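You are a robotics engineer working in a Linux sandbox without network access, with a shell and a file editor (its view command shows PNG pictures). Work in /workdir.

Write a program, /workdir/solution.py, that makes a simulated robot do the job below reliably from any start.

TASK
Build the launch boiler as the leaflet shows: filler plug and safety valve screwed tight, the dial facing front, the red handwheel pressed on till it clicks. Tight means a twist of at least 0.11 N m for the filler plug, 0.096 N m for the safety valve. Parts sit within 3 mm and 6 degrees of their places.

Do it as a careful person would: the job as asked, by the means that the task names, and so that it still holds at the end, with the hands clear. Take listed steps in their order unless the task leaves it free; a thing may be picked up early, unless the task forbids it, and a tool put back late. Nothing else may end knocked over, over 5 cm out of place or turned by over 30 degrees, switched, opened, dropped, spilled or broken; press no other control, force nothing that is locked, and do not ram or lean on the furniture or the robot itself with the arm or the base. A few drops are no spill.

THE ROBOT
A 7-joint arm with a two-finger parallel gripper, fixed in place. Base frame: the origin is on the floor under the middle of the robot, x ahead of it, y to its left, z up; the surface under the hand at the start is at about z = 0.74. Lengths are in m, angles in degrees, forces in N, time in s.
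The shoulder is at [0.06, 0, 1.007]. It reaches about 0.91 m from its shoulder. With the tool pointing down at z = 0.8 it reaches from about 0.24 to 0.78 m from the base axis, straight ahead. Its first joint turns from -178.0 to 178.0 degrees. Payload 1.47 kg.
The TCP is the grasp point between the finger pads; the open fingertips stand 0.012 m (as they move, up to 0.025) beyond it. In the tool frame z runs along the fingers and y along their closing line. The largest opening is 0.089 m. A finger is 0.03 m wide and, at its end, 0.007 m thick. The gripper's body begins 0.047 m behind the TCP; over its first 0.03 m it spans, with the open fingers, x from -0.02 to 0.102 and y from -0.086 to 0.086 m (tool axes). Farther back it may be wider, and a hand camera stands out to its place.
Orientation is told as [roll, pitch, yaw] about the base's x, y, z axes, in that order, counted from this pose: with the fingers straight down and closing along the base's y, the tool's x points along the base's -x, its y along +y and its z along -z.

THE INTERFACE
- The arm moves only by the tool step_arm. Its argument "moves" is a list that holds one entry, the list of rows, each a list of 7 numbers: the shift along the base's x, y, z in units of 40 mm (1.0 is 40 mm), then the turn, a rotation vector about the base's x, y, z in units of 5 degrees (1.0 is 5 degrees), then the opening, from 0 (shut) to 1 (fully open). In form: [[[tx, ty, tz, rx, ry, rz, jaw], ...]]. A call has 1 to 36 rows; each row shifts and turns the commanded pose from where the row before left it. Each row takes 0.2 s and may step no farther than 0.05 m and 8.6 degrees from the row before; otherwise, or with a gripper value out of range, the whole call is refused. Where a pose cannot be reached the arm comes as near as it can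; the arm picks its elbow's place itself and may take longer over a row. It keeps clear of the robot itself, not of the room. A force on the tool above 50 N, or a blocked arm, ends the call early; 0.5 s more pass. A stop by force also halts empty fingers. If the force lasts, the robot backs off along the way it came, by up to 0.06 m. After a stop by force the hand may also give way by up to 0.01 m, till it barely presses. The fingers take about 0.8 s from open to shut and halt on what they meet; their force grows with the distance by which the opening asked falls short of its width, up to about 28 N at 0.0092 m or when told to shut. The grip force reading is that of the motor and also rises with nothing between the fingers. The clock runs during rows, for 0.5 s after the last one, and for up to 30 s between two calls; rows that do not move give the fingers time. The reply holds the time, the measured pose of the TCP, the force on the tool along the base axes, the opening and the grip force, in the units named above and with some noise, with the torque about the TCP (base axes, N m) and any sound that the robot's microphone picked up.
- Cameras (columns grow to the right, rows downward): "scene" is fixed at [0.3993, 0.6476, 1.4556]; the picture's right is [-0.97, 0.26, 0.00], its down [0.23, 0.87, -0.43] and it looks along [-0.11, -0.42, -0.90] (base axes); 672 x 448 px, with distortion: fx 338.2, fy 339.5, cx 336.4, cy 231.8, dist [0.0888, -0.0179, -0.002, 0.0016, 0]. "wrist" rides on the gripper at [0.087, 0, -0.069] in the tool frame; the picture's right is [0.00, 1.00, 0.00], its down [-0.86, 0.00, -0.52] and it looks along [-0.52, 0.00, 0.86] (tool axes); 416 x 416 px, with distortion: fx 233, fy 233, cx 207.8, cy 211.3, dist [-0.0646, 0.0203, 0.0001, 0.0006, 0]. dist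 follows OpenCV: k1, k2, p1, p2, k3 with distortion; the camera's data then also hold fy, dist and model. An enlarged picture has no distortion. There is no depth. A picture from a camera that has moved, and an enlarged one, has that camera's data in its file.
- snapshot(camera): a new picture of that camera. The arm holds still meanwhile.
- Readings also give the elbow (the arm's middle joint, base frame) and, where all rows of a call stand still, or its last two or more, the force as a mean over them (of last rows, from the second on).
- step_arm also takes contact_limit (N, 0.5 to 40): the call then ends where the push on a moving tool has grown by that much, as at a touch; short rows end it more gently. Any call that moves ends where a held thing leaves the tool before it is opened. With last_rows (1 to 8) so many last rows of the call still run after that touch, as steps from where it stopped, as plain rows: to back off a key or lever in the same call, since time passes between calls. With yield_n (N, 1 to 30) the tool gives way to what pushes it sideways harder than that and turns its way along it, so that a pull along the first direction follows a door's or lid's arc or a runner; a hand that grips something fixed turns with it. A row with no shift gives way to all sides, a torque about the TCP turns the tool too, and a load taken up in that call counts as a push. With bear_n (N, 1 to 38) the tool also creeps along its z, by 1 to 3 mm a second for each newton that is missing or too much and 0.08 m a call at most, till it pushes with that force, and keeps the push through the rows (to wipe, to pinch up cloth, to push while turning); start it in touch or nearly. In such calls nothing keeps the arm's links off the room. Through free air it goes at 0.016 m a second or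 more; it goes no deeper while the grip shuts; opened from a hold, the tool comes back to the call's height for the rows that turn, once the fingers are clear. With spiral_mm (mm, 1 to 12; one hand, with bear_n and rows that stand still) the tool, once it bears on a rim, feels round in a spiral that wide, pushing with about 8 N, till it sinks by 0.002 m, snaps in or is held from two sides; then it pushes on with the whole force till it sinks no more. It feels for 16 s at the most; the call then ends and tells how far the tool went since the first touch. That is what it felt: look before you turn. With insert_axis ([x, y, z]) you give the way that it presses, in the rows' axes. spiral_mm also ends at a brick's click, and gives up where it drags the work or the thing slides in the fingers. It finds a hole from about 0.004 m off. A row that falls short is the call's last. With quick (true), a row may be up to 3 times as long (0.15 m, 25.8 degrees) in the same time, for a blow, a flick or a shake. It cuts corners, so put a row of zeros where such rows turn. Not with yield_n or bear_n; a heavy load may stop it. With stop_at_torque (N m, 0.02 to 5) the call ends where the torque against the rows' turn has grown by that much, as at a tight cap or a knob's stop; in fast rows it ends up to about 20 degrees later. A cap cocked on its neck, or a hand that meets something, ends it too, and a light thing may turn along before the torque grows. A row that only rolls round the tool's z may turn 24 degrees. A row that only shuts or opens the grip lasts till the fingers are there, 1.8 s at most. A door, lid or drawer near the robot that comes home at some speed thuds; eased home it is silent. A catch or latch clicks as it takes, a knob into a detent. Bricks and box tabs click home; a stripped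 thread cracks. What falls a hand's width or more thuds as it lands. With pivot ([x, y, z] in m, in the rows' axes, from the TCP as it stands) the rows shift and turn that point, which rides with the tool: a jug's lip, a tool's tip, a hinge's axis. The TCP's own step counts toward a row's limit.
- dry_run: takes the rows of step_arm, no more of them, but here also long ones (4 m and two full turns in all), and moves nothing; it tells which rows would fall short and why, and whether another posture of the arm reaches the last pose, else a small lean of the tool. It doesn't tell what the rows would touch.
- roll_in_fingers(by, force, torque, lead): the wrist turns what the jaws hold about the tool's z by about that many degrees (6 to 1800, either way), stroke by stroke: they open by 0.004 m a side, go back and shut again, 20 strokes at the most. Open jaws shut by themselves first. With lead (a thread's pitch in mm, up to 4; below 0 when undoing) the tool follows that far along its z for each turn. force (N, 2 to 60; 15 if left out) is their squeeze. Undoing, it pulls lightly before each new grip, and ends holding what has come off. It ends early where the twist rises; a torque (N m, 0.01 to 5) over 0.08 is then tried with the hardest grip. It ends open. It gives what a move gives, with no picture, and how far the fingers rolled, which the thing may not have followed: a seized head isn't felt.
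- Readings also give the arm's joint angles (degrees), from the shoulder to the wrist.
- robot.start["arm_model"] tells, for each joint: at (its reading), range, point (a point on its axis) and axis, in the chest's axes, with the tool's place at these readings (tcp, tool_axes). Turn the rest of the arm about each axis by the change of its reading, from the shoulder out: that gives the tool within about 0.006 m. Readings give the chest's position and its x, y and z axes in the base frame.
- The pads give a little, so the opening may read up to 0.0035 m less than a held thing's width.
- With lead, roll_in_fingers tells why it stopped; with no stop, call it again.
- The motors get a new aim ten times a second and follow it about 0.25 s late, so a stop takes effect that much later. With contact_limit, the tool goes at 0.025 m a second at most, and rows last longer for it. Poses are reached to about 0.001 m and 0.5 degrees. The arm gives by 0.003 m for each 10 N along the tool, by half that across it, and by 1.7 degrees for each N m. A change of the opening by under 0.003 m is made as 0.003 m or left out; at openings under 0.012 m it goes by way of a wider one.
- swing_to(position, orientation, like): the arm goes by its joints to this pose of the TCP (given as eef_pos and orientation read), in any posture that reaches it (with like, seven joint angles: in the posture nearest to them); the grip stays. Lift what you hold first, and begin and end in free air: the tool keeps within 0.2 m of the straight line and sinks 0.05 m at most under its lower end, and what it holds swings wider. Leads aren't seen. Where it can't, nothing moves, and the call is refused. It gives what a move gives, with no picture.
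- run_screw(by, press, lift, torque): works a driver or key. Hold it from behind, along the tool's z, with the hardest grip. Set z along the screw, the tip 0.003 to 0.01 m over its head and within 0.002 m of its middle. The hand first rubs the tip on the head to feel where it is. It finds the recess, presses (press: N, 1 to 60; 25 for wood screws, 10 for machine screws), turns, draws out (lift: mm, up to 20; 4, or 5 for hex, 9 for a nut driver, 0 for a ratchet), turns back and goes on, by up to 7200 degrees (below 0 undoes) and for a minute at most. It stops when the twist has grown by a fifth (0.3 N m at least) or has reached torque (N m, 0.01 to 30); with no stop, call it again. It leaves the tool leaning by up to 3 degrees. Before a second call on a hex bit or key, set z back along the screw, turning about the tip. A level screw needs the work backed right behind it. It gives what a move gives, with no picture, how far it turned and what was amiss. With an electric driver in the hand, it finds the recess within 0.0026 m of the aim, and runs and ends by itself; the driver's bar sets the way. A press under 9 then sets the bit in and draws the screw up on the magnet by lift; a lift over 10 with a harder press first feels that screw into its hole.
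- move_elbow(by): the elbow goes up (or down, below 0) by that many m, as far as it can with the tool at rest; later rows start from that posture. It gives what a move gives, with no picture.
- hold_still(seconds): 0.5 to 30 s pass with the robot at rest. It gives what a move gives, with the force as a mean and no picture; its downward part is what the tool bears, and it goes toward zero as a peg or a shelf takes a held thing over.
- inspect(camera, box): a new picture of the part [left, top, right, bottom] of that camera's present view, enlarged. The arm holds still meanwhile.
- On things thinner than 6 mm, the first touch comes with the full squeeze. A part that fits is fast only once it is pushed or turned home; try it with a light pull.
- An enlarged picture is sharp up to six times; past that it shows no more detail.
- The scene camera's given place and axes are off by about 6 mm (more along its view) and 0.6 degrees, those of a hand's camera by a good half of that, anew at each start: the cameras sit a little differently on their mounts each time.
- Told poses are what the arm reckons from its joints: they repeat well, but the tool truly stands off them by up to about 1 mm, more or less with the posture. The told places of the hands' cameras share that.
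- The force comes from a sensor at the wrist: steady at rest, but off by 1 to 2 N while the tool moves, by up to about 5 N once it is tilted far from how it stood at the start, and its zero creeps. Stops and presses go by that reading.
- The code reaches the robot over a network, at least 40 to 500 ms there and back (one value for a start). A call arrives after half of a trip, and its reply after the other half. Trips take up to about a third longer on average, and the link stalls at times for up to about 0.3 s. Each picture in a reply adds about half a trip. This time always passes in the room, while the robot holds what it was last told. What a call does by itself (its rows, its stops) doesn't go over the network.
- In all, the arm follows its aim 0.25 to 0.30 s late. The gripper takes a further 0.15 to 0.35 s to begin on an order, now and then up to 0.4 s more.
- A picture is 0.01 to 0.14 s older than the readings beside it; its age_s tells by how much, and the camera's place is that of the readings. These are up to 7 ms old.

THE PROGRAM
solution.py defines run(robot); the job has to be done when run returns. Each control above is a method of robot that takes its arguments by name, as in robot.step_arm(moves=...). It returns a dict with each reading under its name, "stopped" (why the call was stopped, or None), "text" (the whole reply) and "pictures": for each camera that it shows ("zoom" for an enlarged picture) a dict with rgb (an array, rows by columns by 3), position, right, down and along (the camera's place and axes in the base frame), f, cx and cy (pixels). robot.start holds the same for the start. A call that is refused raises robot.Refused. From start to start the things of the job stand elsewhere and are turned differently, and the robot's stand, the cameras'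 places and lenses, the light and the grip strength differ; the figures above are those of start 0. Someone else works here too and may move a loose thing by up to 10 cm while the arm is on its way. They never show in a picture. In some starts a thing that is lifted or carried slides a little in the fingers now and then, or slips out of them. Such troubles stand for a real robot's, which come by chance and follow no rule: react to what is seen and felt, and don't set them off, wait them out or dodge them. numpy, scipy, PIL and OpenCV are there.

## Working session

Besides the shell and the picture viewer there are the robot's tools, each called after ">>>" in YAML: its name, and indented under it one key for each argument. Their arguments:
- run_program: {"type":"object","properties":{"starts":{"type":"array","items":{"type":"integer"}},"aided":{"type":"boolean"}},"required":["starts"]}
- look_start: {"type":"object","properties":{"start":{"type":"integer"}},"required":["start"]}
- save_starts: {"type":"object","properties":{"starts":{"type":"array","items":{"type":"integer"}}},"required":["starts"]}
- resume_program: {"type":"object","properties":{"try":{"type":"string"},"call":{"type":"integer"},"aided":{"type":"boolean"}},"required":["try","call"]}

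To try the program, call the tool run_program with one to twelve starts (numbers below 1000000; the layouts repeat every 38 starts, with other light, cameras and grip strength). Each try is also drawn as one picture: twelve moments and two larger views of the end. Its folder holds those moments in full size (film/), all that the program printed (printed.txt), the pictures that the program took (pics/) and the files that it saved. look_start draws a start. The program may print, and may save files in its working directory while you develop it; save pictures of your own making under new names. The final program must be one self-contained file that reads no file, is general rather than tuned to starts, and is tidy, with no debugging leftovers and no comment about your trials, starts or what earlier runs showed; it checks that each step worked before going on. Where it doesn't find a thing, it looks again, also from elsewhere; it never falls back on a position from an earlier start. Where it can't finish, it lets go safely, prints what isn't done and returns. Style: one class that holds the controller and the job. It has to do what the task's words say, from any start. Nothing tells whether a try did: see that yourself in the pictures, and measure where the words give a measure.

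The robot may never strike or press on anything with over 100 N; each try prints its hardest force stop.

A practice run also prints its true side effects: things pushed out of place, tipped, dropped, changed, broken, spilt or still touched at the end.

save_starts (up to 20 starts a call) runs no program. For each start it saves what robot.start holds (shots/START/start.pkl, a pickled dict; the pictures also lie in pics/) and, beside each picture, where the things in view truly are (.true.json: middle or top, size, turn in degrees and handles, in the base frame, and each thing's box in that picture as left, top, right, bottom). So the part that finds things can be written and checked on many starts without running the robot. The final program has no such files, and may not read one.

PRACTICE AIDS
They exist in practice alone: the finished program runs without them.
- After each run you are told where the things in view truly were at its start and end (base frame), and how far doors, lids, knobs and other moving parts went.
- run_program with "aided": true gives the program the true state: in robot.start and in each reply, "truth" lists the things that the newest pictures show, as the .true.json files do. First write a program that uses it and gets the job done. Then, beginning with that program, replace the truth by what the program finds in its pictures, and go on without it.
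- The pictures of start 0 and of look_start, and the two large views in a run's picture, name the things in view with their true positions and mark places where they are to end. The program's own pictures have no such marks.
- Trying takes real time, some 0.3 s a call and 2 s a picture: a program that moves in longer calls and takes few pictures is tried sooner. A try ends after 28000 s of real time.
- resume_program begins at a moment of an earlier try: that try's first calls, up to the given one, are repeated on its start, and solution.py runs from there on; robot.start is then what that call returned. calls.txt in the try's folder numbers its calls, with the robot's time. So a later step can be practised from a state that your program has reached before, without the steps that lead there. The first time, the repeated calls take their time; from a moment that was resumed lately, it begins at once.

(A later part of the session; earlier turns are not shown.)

```bash
cd /workdir && sed -n 800,1020p src/50_control.py; cat dev/keep.py dev/run_all.py; sed -n 280,286p src/50_control.py
```

```text
                raise Setback(f'the {thing.name} was not made out')

    def hover(self, part, plan):
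        """Brings the held part just over its seat and aims by sight; gives the seat."""
        above = shift(z=KINDS[part.kind].entry + 12)
        for attempt in range(3):
            tool = above @ self.seat(part) @ plan.spin @ inverse(part.grip)
            if attempt and apart(tool, self.aim) < 3:
                break
            self.travel(tool, 25)
            view = self.check_grip(part)
            self.sight_round(self.seat(part)[:3, 3], *self.hosts(part), views=[view])
        goal = self.seat(part) @ plan.spin
        if self.room_at(goal @ inverse(part.grip), plan.release, self.obstacles()) < -0.5:
            raise Setback(f'the {part.name} has slid too far in the fingers')
        self.settle_at(above @ goal @ inverse(part.grip), 0.6)
        return goal

    def set_in(self, part, plan):
        """Takes the held part to its seat, works it in and lets it go."""
        entry = KINDS[part.kind].entry
        self.clicked &= part.kind != 'wheel'
        for attempt in range(4):
            goal = self.hover(part, plan)
            self.weigh()
            self.lower(goal, entry)
            if attempt > 1 and self.height_over(goal) > entry - 2:
                self.bear_down(8, 3, spiral_mm=2.5)
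                self.lower(goal, entry)
            away = (self.tool @ part.grip - goal)[:3, 3]
            entered = -3 < away[2] < (max(2, entry - 2.5) if attempt else max(2, entry / 2.5)) and np.linalg.norm(away[:2]) < 3.5
            self.say('seated' if entered else 'STUCK', self.where(inverse(goal) @ self.tool @ part.grip, 1), self.force - self.unloaded)  # DEV
            self.ease()
            if entered:
                self.let_go(plan.release)
                part.T = goal
                return
            self.follow([shift(z=entry + 12 - self.height_over(goal)) @ self.tool], step=3)
        raise Setback(f'the {part.name} did not go in')

    def sits(self, part, T, view):
        """Whether the view shows a part at the pose, and not plainly raised or cocked; None if too little of it is in sight."""
        own = self.prepare([view], part)
        count = len(edges_in_view(part.shape, T, own[0])[0])
        if count < 0.25 * len(visible_edges(part.shape, moved(inverse(T), view.T[:3, 3]))[0]):
            return None
        give = (1.5 if part.kind == 'barrel' else 0.5, 0.5, 2, 2, 2, 30 if KINDS[part.kind].round else 2)
        guesses = [np.eye(4), shift(z=4)] + [about(part.shape.middle, turn(axis, angle)) @ shift(z=3)
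                                             for axis in (X, Y) for angle in (6, -6)]
        fits = [fitted(part.kind, T @ guess, own, (2.5, 1.5, 1, 0.7, 0.5), give) for guess in guesses]
        fits.append(fitted(part.kind, T, own, (1.2, 0.7, 0.5), np.divide(give, 8)))
        there = max((one.support for one in fits if self.misfit(part, T, one.T) < 2.2), default=0)
        one = max(fits, key=lambda one: one.support)  # DEV
        self.say('sits', part.name, 's%.2f n%d' % (there, count), 'best %.2f' % one.support, self.where(inverse(T) @ one.T, 1))  # DEV
        return there > max(0.45, max(one.support for one in fits) - 0.12)

    def misfit(self, part, place, T):
        """How far a pose is from a place, in mm or in steps of two degrees; a round part may be turned at will."""
        turned = np.linalg.norm(rotation_vector(inverse(place) @ T))
        angle = angle_between(place[:3, 2], T[:3, 2]) if KINDS[part.kind].round else turned
        return max(np.linalg.norm(moved(place, part.shape.middle) - moved(T, part.shape.middle)), angle / 2)

    def nearest_place(self, part):
        """The pose in its seat that comes nearest to the part's own."""
        traits, seat = KINDS[part.kind], self.seat(part)
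        return min((about_middle(part.kind, seat @ spin, flip) for spin in traits.turns for flip in traits.flips),
                   key=lambda place: apart(place, part.T))

    def check_seat(self, part):
        """Makes sure by sight that a part is in its seat, and counts it as built."""
        host = self.hosts(part)[0]
        for azimuth in (45, -45, 0):
            middle = moved(part.T, part.shape.middle)
            self.go_to_viewpoint(middle, heading(middle) + azimuth, 50, 170 + part.shape.reach, subject=part)
            self.sight_round(middle, host, detail=0.55)
            place = self.nearest_place(part)
            view = self.look_at(part, place)
            if any(self.sits(part, shift(z=-sunk) @ place, view) for sunk in {0, PROUD.get(part.kind, 0)}):
                part.T, part.host = place, host.name
                return
        raise Setback(f'the {part.name} does not sit in its place')

    def come_down_on(self, part, height, width):
        """Brings the fingertips, opened to the width, straight down to 4 mm over a height on a part that is set in."""
        top = inverse(part.T) @ self.seat(part) @ shift(z=height + tip_reach(width))
        grips = [top @ turn(Z, angle) @ TOOL_DOWN for angle in range(0, 360, 30)]
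        postures = [(joints_for(self.arm, part.T @ grip), grip) for grip in grips]
        grip = min(postures, key=lambda one: np.inf if one[0] is None else abs(one[0][6] + 60))[1]
        self.set_opening(width + 10 * (part.kind in TWISTS))
        self.travel(shift(z=40) @ part.T @ grip)
        self.sight_round(part.T[:3, 3], *self.hosts(part))
        if self.follow([shift(z=4) @ part.T @ grip], step=4, contact_limit=4):
            self.follow([shift(z=30) @ self.tool], step=10)
            raise Setback(f'the fingers met something on the way to the {part.name}')
        return part.T @ grip

    def tighten(self, part):
        """Screws a part that stands in its bush down until it takes well over the twist that is asked for."""
        width, height = {'plug': (22, 11), 'valve': (16, 9)}[part.kind]
        tool = self.come_down_on(part, height, width)
        self.settle_at(tool)
        try:
            self.note(self.robot.roll_in_fingers(by=1500, torque=1.45 * TWISTS[part.kind], lead=1.0))
        except self.robot.Refused as refusal:
            raise Setback(f'the arm refused to turn the {part.name}: {refusal}')
        stopped = self.reply['stopped'] or ''
        self.say('roll', self.where(inverse(tool) @ self.tool, 1), self.joints[6], stopped, self.reply.get('fingers rolled'), self.reply['text'].partition('heard')[2])  # DEV
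        self.let_go(width + 10)
        if 'torque asked' not in stopped:
            raise Setback(f'the {part.name} did not come tight')

    def press_home(self, part):
        """Presses the wheel down with the fingertips, harder each time, until it clicks."""
        tool = self.come_down_on(part, part.shape.high[2], 8)
        self.settle_at(shift(z=4) @ tool)
        self.weigh()
        self.follow([shift(z=-6) @ tool], step=1, contact_limit=3)
        self.say('touch', (self.tool - tool)[:3, 3].round(1), self.force - self.unloaded)  # DEV
        for force in (14, 21, 28, 36):
            if not self.clicked and (self.tool - tool)[2, 3] > -6:
                self.bear_down(force, 6)
                self.say('press', force, (self.tool - tool)[:3, 3].round(1), self.force - self.unloaded, self.clicked)  # DEV
        self.follow([shift(z=8) @ self.tool], step=2, rest=0)
        self.follow([shift(z=35) @ self.aim], step=12)
        if not self.clicked:
            raise Setback(f'the {part.name} did not click')

    # -------------------------------------------------------------- the job as a whole

    def advance(self, part):
        """Takes a part one move nearer to being built in."""
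        self.tag = part.name  # DEV
        views = self.locate(part)
        if self.misfit(part, self.nearest_place(part), part.T) > 2.2 + PROUD.get(part.kind, 0):
            plan = self.plan(part)
            if plan is None:
                self.push(part)
                return
            self.say('plan', part.name, 'via' if plan.spin is None else 'final', 'cost %.1f pitch %.0f w%.0f open %.0f/%.0f' % (plan.cost, plan.pitch, plan.width, plan.opening, plan.release), 'tip', moved(inverse(plan.grip), Z * tip_reach(plan.width)).round(1), 'lean %.0f %.0f' % tuple(angle_between((T @ inverse(plan.grip))[:3, 2], -Z) for T in (plan.start, plan.goal)))  # DEV
            part.tried_holds[plan.width, plan.pitch] += 0.4
            self.pick(part, plan, views)
            if plan.spin is None:
                self.set_down(plan.goal, plan.release)
                return
            self.set_in(part, plan)
        self.check_seat(part)
        if part.kind in TWISTS:
            self.tighten(part)
        elif part.kind == 'wheel':
            self.press_home(part)
        part.T, part.done = shift(z=-PROUD.get(part.kind, 0)) @ part.T, True
        self.checkpoint(part.name)  # DEV

    def review(self):
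        """Looks the boiler over from several sides, and takes parts that are plainly not in their places as loose again."""
        self.tag = 'review'  # DEV
        self.shaken, bedplate = False, self.things['bedplate']
        verdicts = {part.name: [] for part in self.things.values() if part.done}
        for azimuth in (45, -45, 0):
            doubtful = [self.things[name] for name, seen in verdicts.items() if not any(seen)]
            if not doubtful:
                break
            middle = moved(bedplate.T, (30, 0, 60))
            self.go_to_viewpoint(middle, heading(middle) + azimuth, 50, 300)
            self.sight_round(middle, bedplate, detail=0.55)
            for part in doubtful:
                verdicts[part.name].append(self.sits(part, part.T, self.look_at(part, part.T)))
        for name, seen in verdicts.items():
            part = self.things[name]
            if not any(seen) and seen.count(False) > 1 and part.doubts < 2:
                print(f'the {name} seems to be out of its place')
                part.done, part.host, part.doubts = False, None, part.doubts + 1

    def unfinished(self):
        return [name for name, _, _ in STEPS if name not in self.things or not self.things[name].done]

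    def build(self):
        """Works through the leaflet's steps, trying each again after a setback, and looks the result over."""
        self.tag = 'cal'  # DEV
        self.find_bedplate()
        self.tag = 'sweep'  # DEV
        self.survey()
        while self.unfinished():
            part = self.things[self.unfinished()[0]]
            part.tries += 1
            if part.tries > 14:
                raise Setback(f'the {part.name} could not be put in its place')
            try:
                if self.held is not None:
                    self.set_down(self.held.T, self.held.room)
                if not self.shaken:
                    part.host = None
                    self.advance(part)
                if self.shaken or not self.unfinished():
                    self.review()
            except Setback as setback:
                print(setback)

    def finish(self):
        """Lets go of what is still held, takes the hand clear and tells what is not done."""
        try:
            if self.held is not None:
                self.set_down(self.held.T, self.held.room)
        except Setback as setback:
            print(setback)
        try:
            if self.held is not None:
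                self.follow([shift(z=self.table - self.tool[2, 3]) @ self.tool], step=4, contact_limit=3)
                self.let_go(self.held.room)
            clear = self.raised(self.tool, self.table + 320, self.joints)
            if clear is not None:
                self.follow([clear[0]], step=20)
        except Setback as setback:
            print(setback)
        print('not done: ' + ', '.join(self.unfinished()) if self.unfinished() else 'the boiler is built')

    def keep(self, view, picture):
        import pickle
        p = dict(picture); p['rgb'] = cv2.imencode('.jpg', p['rgb'].clip(0, 255).astype(np.uint8), [cv2.IMWRITE_JPEG_QUALITY, 96, cv2.IMWRITE_JPEG_SAMPLING_FACTOR, cv2.IMWRITE_JPEG_SAMPLING_FACTOR_444])[1].ravel()
        self.kept = getattr(self, 'kept', -1) + 1
        pickle.dump(dict(picture=p, n=self.kept, tool=view.tool, width=view.width, tag=getattr(self, 'tag', ''), lens=self.lens, mount=self.mount, time=self.reply['time'],
                         truth=self.robot.truth, things={n: t.T for n, t in self.things.items()}, held=self.held and (self.held.name, self.held.grip)), open('log.pkl', 'ab'))

    def mishap(self, part):
        plan = getattr(self, 'drops', {}).get(part.name)
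        if plan:
            plan.pop(0)(self, part)

    def dump(self, **more):
        import pickle
        pickle.dump(dict(lens=self.lens, mount=self.mount, table=self.table, wood=getattr(self, 'wood', None), things={n: t.T for n, t in self.things.items()}, start={k: v for k, v in self.robot.start.items() if k != 'pictures'}, **more), open('log.pkl', 'ab'))

    def say(self, *what):
        print('[%d %.0fs p%d]' % (self.robot.calls, self.reply['time'], getattr(self, 'kept', 0)), *what)

    def where(self, T, raw=False):
        if not raw: T = inverse(self.things['board'].T) @ T
        v = rotation_vector(T)
        return '(%.1f %.1f %.1f | %.1f %.1f %.1f)' % (*T[:3, 3], *(v if raw else (angle_between(T[:3, 2], Z), heading(T[:3, 2]), heading(T[:3, 0]))))

    def checkpoint(self, name):
        import pickle, time
        pickle.dump(dict(checkpoint=name, call=self.robot.calls, state=dict(wood=self.wood)), open('log.pkl', 'ab'))
        self.say('== done', name, 'cpu %.0f' % time.process_time())


class Counted:
    def __init__(self, robot): self._r = robot; self.calls = 0; self.truth = None; self.start = robot.start; self.Refused = robot.Refused
    def __getattr__(self, name):
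        f = getattr(self._r, name)
        def call(**k):
            self.calls += 1
            r = f(**k)
            if 'truth' in r: self.truth = r['truth']
            return r
        return call


def logged(robot, job):
    import contextlib, traceback
    np.set_printoptions(precision=2, suppress=True, linewidth=200)
    b = BoilerBuilder(Counted(robot))
    with open('log.txt', 'w', buffering=1) as f, contextlib.redirect_stdout(f):
        try:
            job(b)
        except Setback as setback:
            print(setback)
        except Exception:
            print('CRASH ' + traceback.format_exc()[-700:])
        b.dump()
        b.finish()
    print('; '.join('%s x%d' % (l.strip(), n) if n > 1 else l.strip() for l, n in Counter(l for l in open('log.txt') if l[0] != '[' and l[:4] != 'lens').items()), b.robot.calls)


def run(robot):
    logged(robot, BoilerBuilder.build)
        for azimuth, elevation in ((180, 80), (180, 48), (-90, 86), (0, 48), (0, 88), (-90, 64)):
            self.go_to_viewpoint(moved(T, (30, -5, 0)), heading(T[:3, 0]) + azimuth, elevation, 270 if views else 350)
            views.append(self.look(moved(T, bedplate.shape.cloud * (1.1 if views else 1.4))))
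            if len(views) == 1:
                T = board_guess(views[0], T, 50, range(-5, 6), 2.0)
            views.append(self.look(moved(T, [(x, y, 5) for x in (-80, 80) for y in (-45, 45)])))
        for opening in (30, OPEN):
```

```bash
cd /workdir && cat src/20_kit.py; cat src/25_robot.py
```

```text
# ------------------------------------------------------------------ the kit

def wall(a, b, side, height):
    """A socket's wall from a to b, 3 mm thick to the given side, with a lead-in on its inner face."""
    a, b = (np.array([*p, 0.0]) for p in ((a, b) if side > 0 else (b, a)))
    along = unit(b - a)
    return prism([(0, 0), (3, 0), (3, height), (1.3, height), (0, height - 1.8)], 0, np.linalg.norm(b - a), 'brass',
                 pose(a, np.c_[np.cross(Z, along), Z, along]), spacing=2.5)


def bedplate_model():
    solids = [SLAB, lathe([(21.9, 0), (21.9, 6.6), (19.7, 6.6), (18.4, 4.6), (18.4, 0)], 'brass', shift(156.6))]
    for s in (1, -1):
        solids.append(wall((s * 42.6, -18.5), (s * 42.6, 18.5), -s, 6))
        for u in (1, -1):
            solids += [wall((s * 62.3 + u * 6.4, -39.5), (s * 62.3 + u * 6.4, 39.5), -u, 10),
                       wall((s * 62.3 - 6.4, u * 36.5), (s * 62.3 + 6.4, u * 36.5), u, 10),
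                       wall((s * 32.5, u * 15.5), (s * 42.6, u * 15.5), u * s, 6)]
            solids += [wall((s * 34.6, u * 31.2 + w * 2.3), (s * 50.7, u * 31.2 + w * 2.3), w * s, 8.8) for w in (1, -1)]
    return model(*solids, grain=4)


def barrel_model():
    lengthwise = turn(Y, 90)
    solids = [lathe([(0, -96), (23, -95), (27, -92), (27, 73)], 'copper', lengthwise, smooth=(1, 3)),
              lathe([(27, 73), (27, 106), (22.5, 109.4), (0, 109.4)], 'black', lengthwise, smooth=(0,)),
              block((-89.8, -75.2), (-7.3, 7.3), (22, 36.1), 'brass'),
              lathe([(10, 24), (10, 36), (6, 36), (6, 27)], 'brass', shift(-42.7), smooth=(0,)),
              lathe([(8.4, 24), (8.4, 36), (4.4, 36), (4.4, 27)], 'brass', shift(3.5), smooth=(0,)),
              lathe([(16, 20), (16, 30), (9, 30), (9, 40.6), (7.5, 42.3), (0, 42.3)], 'brass', shift(46.5), smooth=(0,)),
              lathe([(15, 20), (15, 30), (0, 30)], 'black', shift(89.6), smooth=(0,)),
              lathe([(9, 30), (9, 42.7), (7.5, 44.4), (0, 44.4)], 'steel', shift(89.6)),
              lathe([(0, 0.3), (6.8, 0.3), (6.8, 17.3), (4.7, 17.3), (3.5, 15.8), (3.5, 9)], 'brass', shift(116.7))]
    for s in (1, -1):
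        solids.append(lathe([(27, -2.5), (29.5, -1.4), (29.5, 1.4), (27, 2.5)], 'brass', shift(s * 72.6) @ lengthwise))
        solids += [block((s * 56, s * 68), (u * 25, u * 35), (-5.4, -0.6), 'brass') for u in (1, -1)]
    return model(*solids, grain=4)


def burner_model():
    collars = [lathe([(8, 16.5), (8, 24), (7.3, 24), (6.3, 23), (6.3, 17.5), (0, 17.5)], 'brass', shift(x)) for x in (-24, 24)]
    return model(block((-42, 42), (-15, 15), (0, 16.5), 'brass'), *collars, lathe([(4.7, 16.5), (4.7, 20.5), (0, 20.5)], 'brass'))


def saddle_model():
    hollow = [(27 * np.sin(a), 63.2 - 27 * np.cos(a)) for a in np.linspace(1, -1, 9) * np.arccos(5.2 / 27)]
    return model(prism([(-36, 0), (36, 0), (36, 58), *hollow, (-36, 58)], -6, 6, 'black', turn(Z, 90) @ turn(X, 90),
                       smooth=range(4, 11), fan=(0, 2)))


def shield_model():
    holes = [lathe([(4, 2), (4, -2)], 'steel', pose(centre) @ turn(X, 90)) for centre in HOLES]
    return model(block((-50, 50), (-2, 2), (0, 50), 'steel'), *holes)


def dial_model():
    case = shift(z=37) @ turn(X, 90)
    return model(lathe([(0, -6.1), (14.1, -6.1), (15, -5.2), (15, 5.2), (14.1, 6.1), (13.1, 6.1)], 'brass', case),
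                 lathe([(13.1, 6.1), (0, 6.1)], 'white', case, smooth=(0,)),
                 lathe([(3, 13.5), (3, 23)], 'brass', smooth=(1,)), hexagon(11.6, 9.6, 13.5, 'brass'),
                 block((-4, 4), (-4, 4), (0, 9.6), 'brass'))


def bend_model():
    solids = []
    for s in (1, -1):
        corner = [(s * (10 + 10 * np.cos(a)), 0, 37 + 10 * np.sin(a)) for a in np.radians([0, 30, 60, 90])]
        path = [(s * 20, 0, 18), *corner, (0, 0, 47)]
        solids += [rod(a, b, 3, 'copper') for a, b in zip(path, path[1:])]
        solids += [hexagon(10, 9, 18, 'brass', shift(s * 20)), lathe([(0, 0), (3, 0), (3, 9)], 'copper', shift(s * 20))]
    return model(*solids)


def rack_model():
    """The holders on the board, in the board's frame: on its top, under the middle of the bedplate's sockets."""
    solids = [lathe([(outer, 0), (outer, 9), (inner, 9), (inner, 2), (0, 2)], 'brown', shift(x, y))
              for x, y, outer, inner in ((236.9, -23.2, 12, 6), (236.9, -91.3, 11, 4.5),
                                         (277.3, -167, 10, 3.5), (317.3, -167, 10, 3.5))]
    for s in (1, -1):
        solids += [block((300.2 + s * 4.3, 300.2 + s * 12.3), (-35.6, -11), (0, 9), 'brown'),
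                   block((296, 304.4), (-23.3 + s * 4.3, -23.3 + s * 12.3), (0, 9), 'brown')]
        solids += [block((x + s * 6.4, x + s * 11), (20, 60), (0, 8), 'brown') for x in (-158, -216.5)]
        solids += [block((-243.2 + s * 50.5, -243.2 + s * 55), (y - 10, y + 10), (0, 9), 'brown') for y in (-51.5, -103)]
        for u in (1, -1):
            solids += [block((-243.2 + s * 35, -243.2 + s * 55), (y + u * 2.3, y + u * 6.5), (0, 9), 'brown') for y in (-51.5, -103)]
            solids += [block((31 + s * 56, 31 + s * 68), (-146 + u * 28, -146 + u * 36), (0, 28), 'brown'),
                       block((31 + s * 28, 31 + s * 44), (-146 + u * 27.5, -146 + u * 38), (0, 20), 'brown')]
    return model(*solids)


BOARD_THICKNESS = 12
HOLES = np.array([(x, 0, 32 if x % 18 else 18) for x in range(-36, 37, 9)], float)
SLAB = block((-102.3, 186.6), (-55, 55), (-12, 0), 'grey', spacing=4)
# Until the table has been looked over, the arm stays clear of this cover over the parts and the leaflet.
UNSEEN = np.array([(x, y, max(95, 1.75 * (y - 110))) for x in range(-420, 480, 15) for y in range(-250, 270, 8)], float)
SHAPES = {
    'board': model(block((-328.2, 412.5), (-202.8, 107.4), (-BOARD_THICKNESS, 0), 'wood', spacing=4), grain=1000),
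    'leaflet': model(block((-210, 210), (0, 2), (0, 297), 'white', spacing=6), grain=8),
    'racks': rack_model(),
    'bedplate': bedplate_model(),
    'barrel': barrel_model(),
    'burner': burner_model(),
    'saddle': saddle_model(),
    'dial': dial_model(),
    'bend': bend_model(),
    'shield': shield_model(),
    'wick': model(lathe([(0, 0), (5, 0), (6, 1), (6, 15), (5, 16), (0, 16)], 'white'), grain=2),
    'plug': model(lathe([(0, 0), (5.5, 0), (5.5, 7), (9, 7), (9, 10), (11, 10), (11, 22), (0, 22)], 'brass')),
    'valve': model(lathe([(0, 0), (4, 0), (4, 7.4)], 'brass'), hexagon(15.2, 7.4, 19.1, 'brass'),
                   lathe([(5.9, 19.1), (5.9, 31.7), (3.7, 33.7), (1.4, 33.7)], 'brass'),
                   lathe([(1.4, 33.7), (1.4, 38.5), (2.5, 38.5), (2.5, 41), (0, 41)], 'steel'), grain=2),
    'dome': model(lathe([(0, 14), (9.3, 14), (9.3, 1.4), (10.5, 0), (15, 0), (15, 19), (14.1, 24), (12.1, 27.8),
                         (9.3, 30.3), (6, 31.5), (6, 33), (3, 33)], 'brass', smooth=(5, 6, 7, 8)),
                  lathe([(3, 33), (3, 41.1), (2.2, 42), (0, 42)], 'steel')),
    'wheel': model(lathe([(12.5, 0), (14.5, 0), (16, 1.5), (16, 7.3), (14.5, 8.8), (12.5, 8.8), (11.5, 7.8), (11.5, 1), (12.5, 0)],
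                         'red', smooth=(8,)),
                   lathe([(3.1, 0), (6.6, 0), (6.6, 8.8), (3.1, 8.8), (3.1, 0)], 'red', smooth=(4,))),
    'separator': model(lathe([(0, 0), (16.9, 0), (18, 1.1), (18, 62), (17, 62), (16, 60.9), (16, 3), (0, 3)], 'brass')),
    'separator top': model(lathe([(0, 0), (14.4, 0), (15.6, 1.2), (15.6, 7), (19, 7), (19, 11.9), (18, 13), (8, 13)], 'black'),
                           lathe([(8, 13), (8, 25.3), (7.4, 26), (4.8, 26), (3.5, 24.5), (3.5, 17), (0, 17)], 'brass', smooth=(0,))),
    'funnel': model(lathe([(9.2, 1.3), (10.5, 0), (14.8, 0), (14.8, 3.3), (11.2, 3.3), (11.2, 80), (10.4, 80), (9.2, 78.7),
                           (9.2, 1.3)], 'black', smooth=(8,))),
    'funnel top': model(lathe([(7.2, 0), (8.2, 0), (8.9, 0.7), (8.9, 7.3), (11.6, 7.3), (11.6, 9.6), (15, 13), (15, 21),
                               (12.9, 21), (7.2, 12), (7.2, 0)], 'copper', smooth=(10,))),
}


def across(axis, width, height=0.0):
    """Two places on a part that the fingers can close on: along the axis, about a point at this height on the part's z."""
    return SimpleNamespace(axis=axis, width=width, level=height * axis[2] + width / 2)


def endwise(length):
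    return across(Z, length, length / 2)


def traits(paint, rivals, lands, entry, turns=24, ends=1):
    """What the job needs to know of a kind of part.

    rivals: how many patches of its paint are tried as its place; lands: where it can be held; entry: how deep it goes
    into its place; turns, ends: in how many turns about z, and with how many ends up, it fits."""
    flips = (np.eye(4), turn(X, 180))[:ends]
    return SimpleNamespace(paint=paint, rivals=rivals, lands=lands, entry=entry, round=turns > 2,
                           turns=[turn(Z, 360 * k / turns) for k in range(turns)], flips=flips)


KINDS = {
    'burner': traits('brass', 6, [across(Y, 30), across(X, 84)], 6, turns=2),
    'wick': traits('white', 8, [across(Y, 12), endwise(16)], 6, ends=2),
    'saddle': traits('black', 5, [across(X, 12), across(Y, 72), endwise(58)], 10, turns=2),
    'shield': traits('steel', 0, [across(Y, 4), endwise(50)], 8.4, turns=2),
    'barrel': traits('copper', 3, [across(turn(X, roll)[:3, 1], 54) for roll in np.arange(-67.5, 91, 22.5)], 22, turns=1),
    'plug': traits('brass', 16, [across(Y, 22), endwise(22)], 3.8),
    'valve': traits('brass', 18, [across(Y, 15.2), across(X, 17.55), across(Y, 11.8), across(X, 11.8)], 3.8, turns=6),
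    'dome': traits('brass', 12, [across(Y, 30)], 12.3),
    'dial': traits('brass', 14, [across(Y, 12.2), endwise(52)]
                   + [across(turn(Y, a)[:3, 0], 30, 37) for a in (0, 22.5, -22.5, 45, -45)], 9, turns=1),
    'wheel': traits('red', 2, [across(Y, 32), endwise(8.8)], 5.5, ends=2),
    'separator': traits('brass', 7, [across(Y, 36), endwise(62)], 6.6),
    'separator top': traits('black', 6, [across(Y, 16), across(Y, 38), endwise(26)], 7),
    'bend': traits('copper', 6, [across(Y, 6), across(X, 46), across(X, 51.55)], 9, turns=2),
    'funnel': traits('black', 6, [across(Y, 22.4)], 14.4),
    'funnel top': traits('copper', 5, [across(Y, 30), endwise(21)], 7.3),
}
# The leaflet's steps in their order: each part, what it sits on, and where.
STEPS = [
    ('burner', 'bedplate', shift(0, 0, 0.2)),
    ('wick 1', 'burner', shift(-24, 0, 18.2)),
    ('wick 2', 'burner', shift(24, 0, 18.2)),
    ('saddle 1', 'bedplate', shift(62.2, 0, 0.3)),
    ('saddle 2', 'bedplate', shift(-62.2, 0, 0.3)),
    ('shield 1', 'bedplate', shift(0, 31.1, 0.3)),
    ('shield 2', 'bedplate', shift(0, -31.1, 0.3)),
    ('barrel', 'bedplate', shift(0, 0, 63.7)),
    ('plug', 'barrel', shift(-42.7, 0, 29.4)),
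    ('valve', 'barrel', shift(3.5, 0, 29.3)),
    ('dome', 'barrel', shift(46.5, 0, 30.2)),
    ('dial', 'barrel', shift(-82.5, 0, 27.7)),
    ('wheel', 'dome', shift(0, 0, 34.4)),
    ('separator', 'bedplate', shift(156.6, 0, 0.4)),
    ('separator top', 'separator', shift(0, 0, 55.2)),
    ('bend', 'barrel', shift(136.65, 0, 8.3)),
    ('funnel', 'barrel', shift(89.6, 0, 30.6)),
    ('funnel top', 'funnel', shift(0, 0, 72)),
]
HOSTS = {name: host for name, host, _ in STEPS}
SEATS = {name: seat for name, _, seat in STEPS}
# How far (mm along x, y, z; degrees about them) a built part may be from where it is thought to be.
PLAY = {'bedplate': (1e-3,) * 6, 'barrel': (1.5, 0.2, 0.1, 0.1, 0.02, 0.1), 'burner': (0.5, 0.5, 0.02, 0.02, 0.02, 0.5)}
SNUG = (0.2, 0.2, 0.02, 0.1, 0.1, 0.1)
# How far a part stands over its place until it is screwed or pressed home, and the twists (N m) that count as tight.
PROUD = {'plug': 2.9, 'valve': 3.2, 'wheel': 2.0}
TWISTS = {'plug': 0.11, 'valve': 0.096}
# The parts that start in holders of their own, and where those are on the board.
RACKED = {'saddle 1': shift(-158, 40), 'saddle 2': shift(-216.5, 40), 'shield 1': shift(-243.2, -51.5),
          'shield 2': shift(-243.2, -103), 'barrel': shift(31, -146, 33.2), 'bend': shift(297.3, -167, 2)}
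LOOSE = [name.rstrip(' 12') for name, _, _ in STEPS if name not in RACKED]
# ------------------------------------------------------------------ hand and arm

OPEN = 88.9
TOOL_DOWN = pose(rotation=np.diag([-1.0, 1.0, -1.0]))


def tip_reach(width):
    """How far the fingertips stand beyond the TCP; they swing on links."""
    return np.sqrt(55 ** 2 - (width / 2 - 9) ** 2) - 29.8


def finger_boxes(width):
    """One finger's pad, plate and rib, as (x, y, z) ranges in the tool's frame."""
    y, z = width / 2, tip_reach(width)
    return [((-14.5, 14.5), (y, y + 2), (z - 39.2, z - 2.1)), ((-15.7, 15.7), (y + 2, y + 6.9), (z - 41, z)),
            ((-7.7, 7.7), (y + 6.9, y + 13.8), (z - 38, z - 11))]


def hand_boxes(width):
    """The half of the hand that lies at positive y, from the finger to the wrist."""
    y, z = width / 2, tip_reach(width)
    return np.array(finger_boxes(width) + [
        ((-16, 16), (y + 1, y + 19), (z - 56, z - 36)), ((-16, 16), (min(y, 12), y + 19), (-60, z - 50)),
        ((-16, 16), (0, y + 42), (-100, z - 54)), ((-24, 24), (0, 55), (-77, -47)), ((-39, 39), (0, 60), (-150, -77)),
        ((-52, 52), (0, 66), (-290, -150)), ((66, 118), (0, 19), (-112, -57)), ((30, 80), (0, 9), (-135, -75)),
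        ((-58, -30), (0, 28), (-118, -76))])


@lru_cache(64)
def hand_model(width, boxes=8):
    return model(*[block(x, np.multiply(y, s), z, 'black', spacing=1.8 if boxes <= 3 else 30)
                   for x, y, z in hand_boxes(width)[:boxes] for s in (1, -1)], grain=1000)


def hand_gaps(tool, width, cloud, offsets=np.zeros((1, 3)), boxes=slice(None), most=15.0):
    """The least distance between the points and the hand, for each offset along its x and z; below zero if inside it."""
    p = np.float32(tool[:3, :3].T @ cloud.T - (tool[:3, 3] @ tool[:3, :3])[:, None])
    p[1] = abs(p[1])
    ranges, offsets = np.float32(hand_boxes(width)[boxes]), np.float32(offsets)
    wide = ranges + np.c_[offsets.min(0) - most, offsets.max(0) + most]
    p = p[:, ((p > wide[..., :1].min(0)) & (p < wide[..., 1:].max(0))).all(0)]
    gaps = np.full(len(offsets), most)
    for box, bounds in zip(ranges, wide):
        near = p[:, ((p > bounds[:, :1]) & (p < bounds[:, 1:])).all(0)] - box.mean(1, keepdims=True)
        if near.size:
            half = (box[:, 1] - box[:, 0]) / 2
            x, z = (abs(near[k] - offsets[:, k, None]) - half[k] for k in (0, 2))
            gaps = np.minimum(gaps, np.maximum(np.maximum(x, z, out=x), abs(near[1]) - half[1], out=x).min(1))
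    return gaps


@lru_cache(64)
def hand_corners(width):
    corners = np.array([np.meshgrid(*box) for box in hand_boxes(width)]).reshape(-1, 3, 8).transpose(0, 2, 1).reshape(-1, 3)
    return np.vstack([corners, corners * (1, -1, 1)])


def arm_model(start):
    told = start['arm_model']
    chest = pose(np.array(start['chest position']) * 1000, np.array(start['chest axes']).T)
    limits = np.array(told['range'], float) + (4, -4)
    limits[3, 0] = 26
    tool = pose(np.array(told['tcp']) * 1000, Rotation.from_matrix(np.array(told['tool_axes']).T).as_matrix())
    return SimpleNamespace(at=np.array(told['at']), limits=limits, points=moved(chest, np.array(told['point']) * 1000),
                           axes=unit(np.array(told['axis']) @ chest[:3, :3].T), tool=chest @ tool)


def forward(arm, joints):
    """The tool's pose, and a point and the axis of each joint."""
    R, t = np.eye(3), np.zeros(3)
    points, axes = np.empty((7, 3)), np.empty((7, 3))
    for k, vector in enumerate(arm.axes * np.radians(joints - arm.at)[:, None]):
        points[k], axes[k] = R @ arm.points[k] + t, R @ arm.axes[k]
        R = R @ cv2.Rodrigues(vector)[0]
        t = points[k] - R @ arm.points[k]
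    return pose(t, R) @ arm.tool, points, axes


def joints_for(arm, tool, seed=None):
    """Joint angles that reach the pose with the elbow up, or None."""
    if seed is None:
        wrist = tool[:3, 3] - 250 * tool[:3, 2] - arm.points[0]
        joints = np.array([heading(wrist), 10, 0, 110, 0, 60, 0.0])
        rest = forward(arm, joints)[0][:3, :3].T @ tool[:3, :3]
        joints[6] = heading((rest[0, 0] + rest[1, 1], rest[1, 0] - rest[0, 1]))
    else:
        joints = np.array(seed, float)
    ease = np.array([1, 1, 0.4, 1, 1, 1, 1])
    for _ in range(30):
        now, points, axes = forward(arm, joints)
        error = np.r_[tool[:3, 3] - now[:3, 3], 300 * cv2.Rodrigues(tool[:3, :3] @ now[:3, :3].T)[0].ravel()]
        if np.linalg.norm(error) < 0.3:
            if seed is None:
                joints[6] = (joints[6] + 180) % 360 - 180
            return joints if arm.limits[6, 0] < joints[6] < arm.limits[6, 1] else None
        J = np.vstack([np.cross(axes, now[:3, 3] - points).T, 300 * axes.T]) * ease
        step = ease * (J.T @ np.linalg.solve(J @ J.T + 30 * np.eye(6), error))
        joints += np.degrees(step) * min(1, 0.5 / abs(step).max())
        joints[:6] = np.clip(joints[:6], *arm.limits[:6].T)
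    return None


def awkwardness(joints):
    """How near a posture comes to the limits of the wrist and elbow, and to the wrist's dead point."""
    if joints is None:
        return np.inf
    return (max(0, abs(joints[6]) - 130) / 20 + max(0, 45 - joints[3]) / 20 + max(0, joints[3] - 160) / 10
            + max(0, 25 - joints[5]) / 12 + max(0, abs(joints[4]) - 60) / 30)


def lean_cost(tool):
    """What it costs to lean the tool from straight down."""
    lean = np.degrees(np.arccos(np.clip(-tool[2, 2], -1, 1)))
    return (lean / 45) ** 2 if lean < 85 else np.inf


def between(a, b, step=12.0, step_degrees=4.0):
    """Poses on the straight way from a to b, with b but without a."""
    way, vector = b[:3, 3] - a[:3, 3], cv2.Rodrigues(b[:3, :3] @ a[:3, :3].T)[0].ravel()
    count = max(1, int(np.ceil(max(np.linalg.norm(way) / step, np.degrees(np.linalg.norm(vector)) / step_degrees))))
    return [pose(a[:3, 3] + way * s, cv2.Rodrigues(vector * s)[0] @ a[:3, :3]) for s in np.arange(1, count + 1) / count]


def land_points(kind, axis, width, level):
    """Points midway between two pads that close on a part along the axis at the given width, where they touch it."""
    shape = SHAPES[kind]
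    ends = np.stack([shape.faces, np.roll(shape.faces, 1, 1)], 2).reshape(-1, 2, 3)
    points = [np.linspace(a, b, int(2 * np.linalg.norm(b - a)) + 1) for a, b in ends[(abs(ends @ axis - level) < 0.03).all(1)]]
    points.append(shape.skin[(abs(shape.skin @ axis - level) < 0.03) & (shape.skin_normals @ axis > 0.999)])
    points = (np.vstack(points) - axis * width / 2) * (Z if KINDS[kind].round and axis is not Z else 1)
    return np.unique(np.round(2 * points) / 2, axis=0)


@lru_cache(None)
def holds(kind):
    """The ways to hold a part. Each is an attitude of the tool in the part's frame, with the offsets that suit it."""
    shape, found = SHAPES[kind], []
    heft = 1.0 if kind == 'barrel' else 0.25
    for place in KINDS[kind].lands:
        axis, width = place.axis, place.width
        land, tip = land_points(kind, axis, width, place.level), tip_reach(width)
        middle = shape.middle + axis * ((land[0] - shape.middle) @ axis)
        pitches = np.arange(-172.5, 181, 7.5)
        if KINDS[kind].round:
            pitches = [0] if axis is Z else pitches[pitches >= 0]
        for pitch in pitches:
            frame = pose(middle) @ turn(axis, pitch) @ swing(Y, axis) @ TOOL_DOWN
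            p, own = moved(inverse(frame), land), moved(inverse(frame), shape.cloud)
            xs = np.arange(-30, 31, 3.0) if shape.reach > 25 else np.arange(-20, 21, 2.0)
            offsets = np.array([(x, 0, z - tip) for x in xs for z in p[:, 2].min() + np.r_[4:16:1.0, 16:38:3.0]])
            across, behind = abs(p[:, 0] - offsets[:, :1]), tip + offsets[:, 2:] - p[:, 2]
            touch = np.float32((across < 13.5) & (behind > 3) & (behind < 38))
            count = np.maximum(touch.sum(1, keepdims=True), 1)
            centre = touch @ p / count
            span = np.sqrt(12 * np.maximum(touch @ p ** 2 / count - centre ** 2, 1e-6).sum(1))
            good = (span > 2.4) & (hand_gaps(frame, width, shape.cloud, offsets, slice(3, None), 4.0) > 2.5)
            for point in own[abs(own[:, 1]) > width / 2 + 0.4]:
                good &= (abs(point[0] - offsets[:, 0]) > 16) | (abs(tip + offsets[:, 2] - point[2] - 20.5) > 21)
            depth = np.maximum(tip + offsets[:, 2] - centre[:, 2], 3)
            costs = (3 + heft * np.linalg.norm(centre, axis=1)) / span + abs(centre[:, 0] - offsets[:, 0]) / 60 + 1 / (depth - 2.3)
            if good.any():
                found += [SimpleNamespace(frame=frame @ side, axis=axis, width=width, pitch=pitch, costs=costs[good],
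                                          offsets=moved(side, offsets[good]), centres=moved(side, centre[good]))
                          for side in (turn(Z, 0), turn(Z, 180))]
    return found
```

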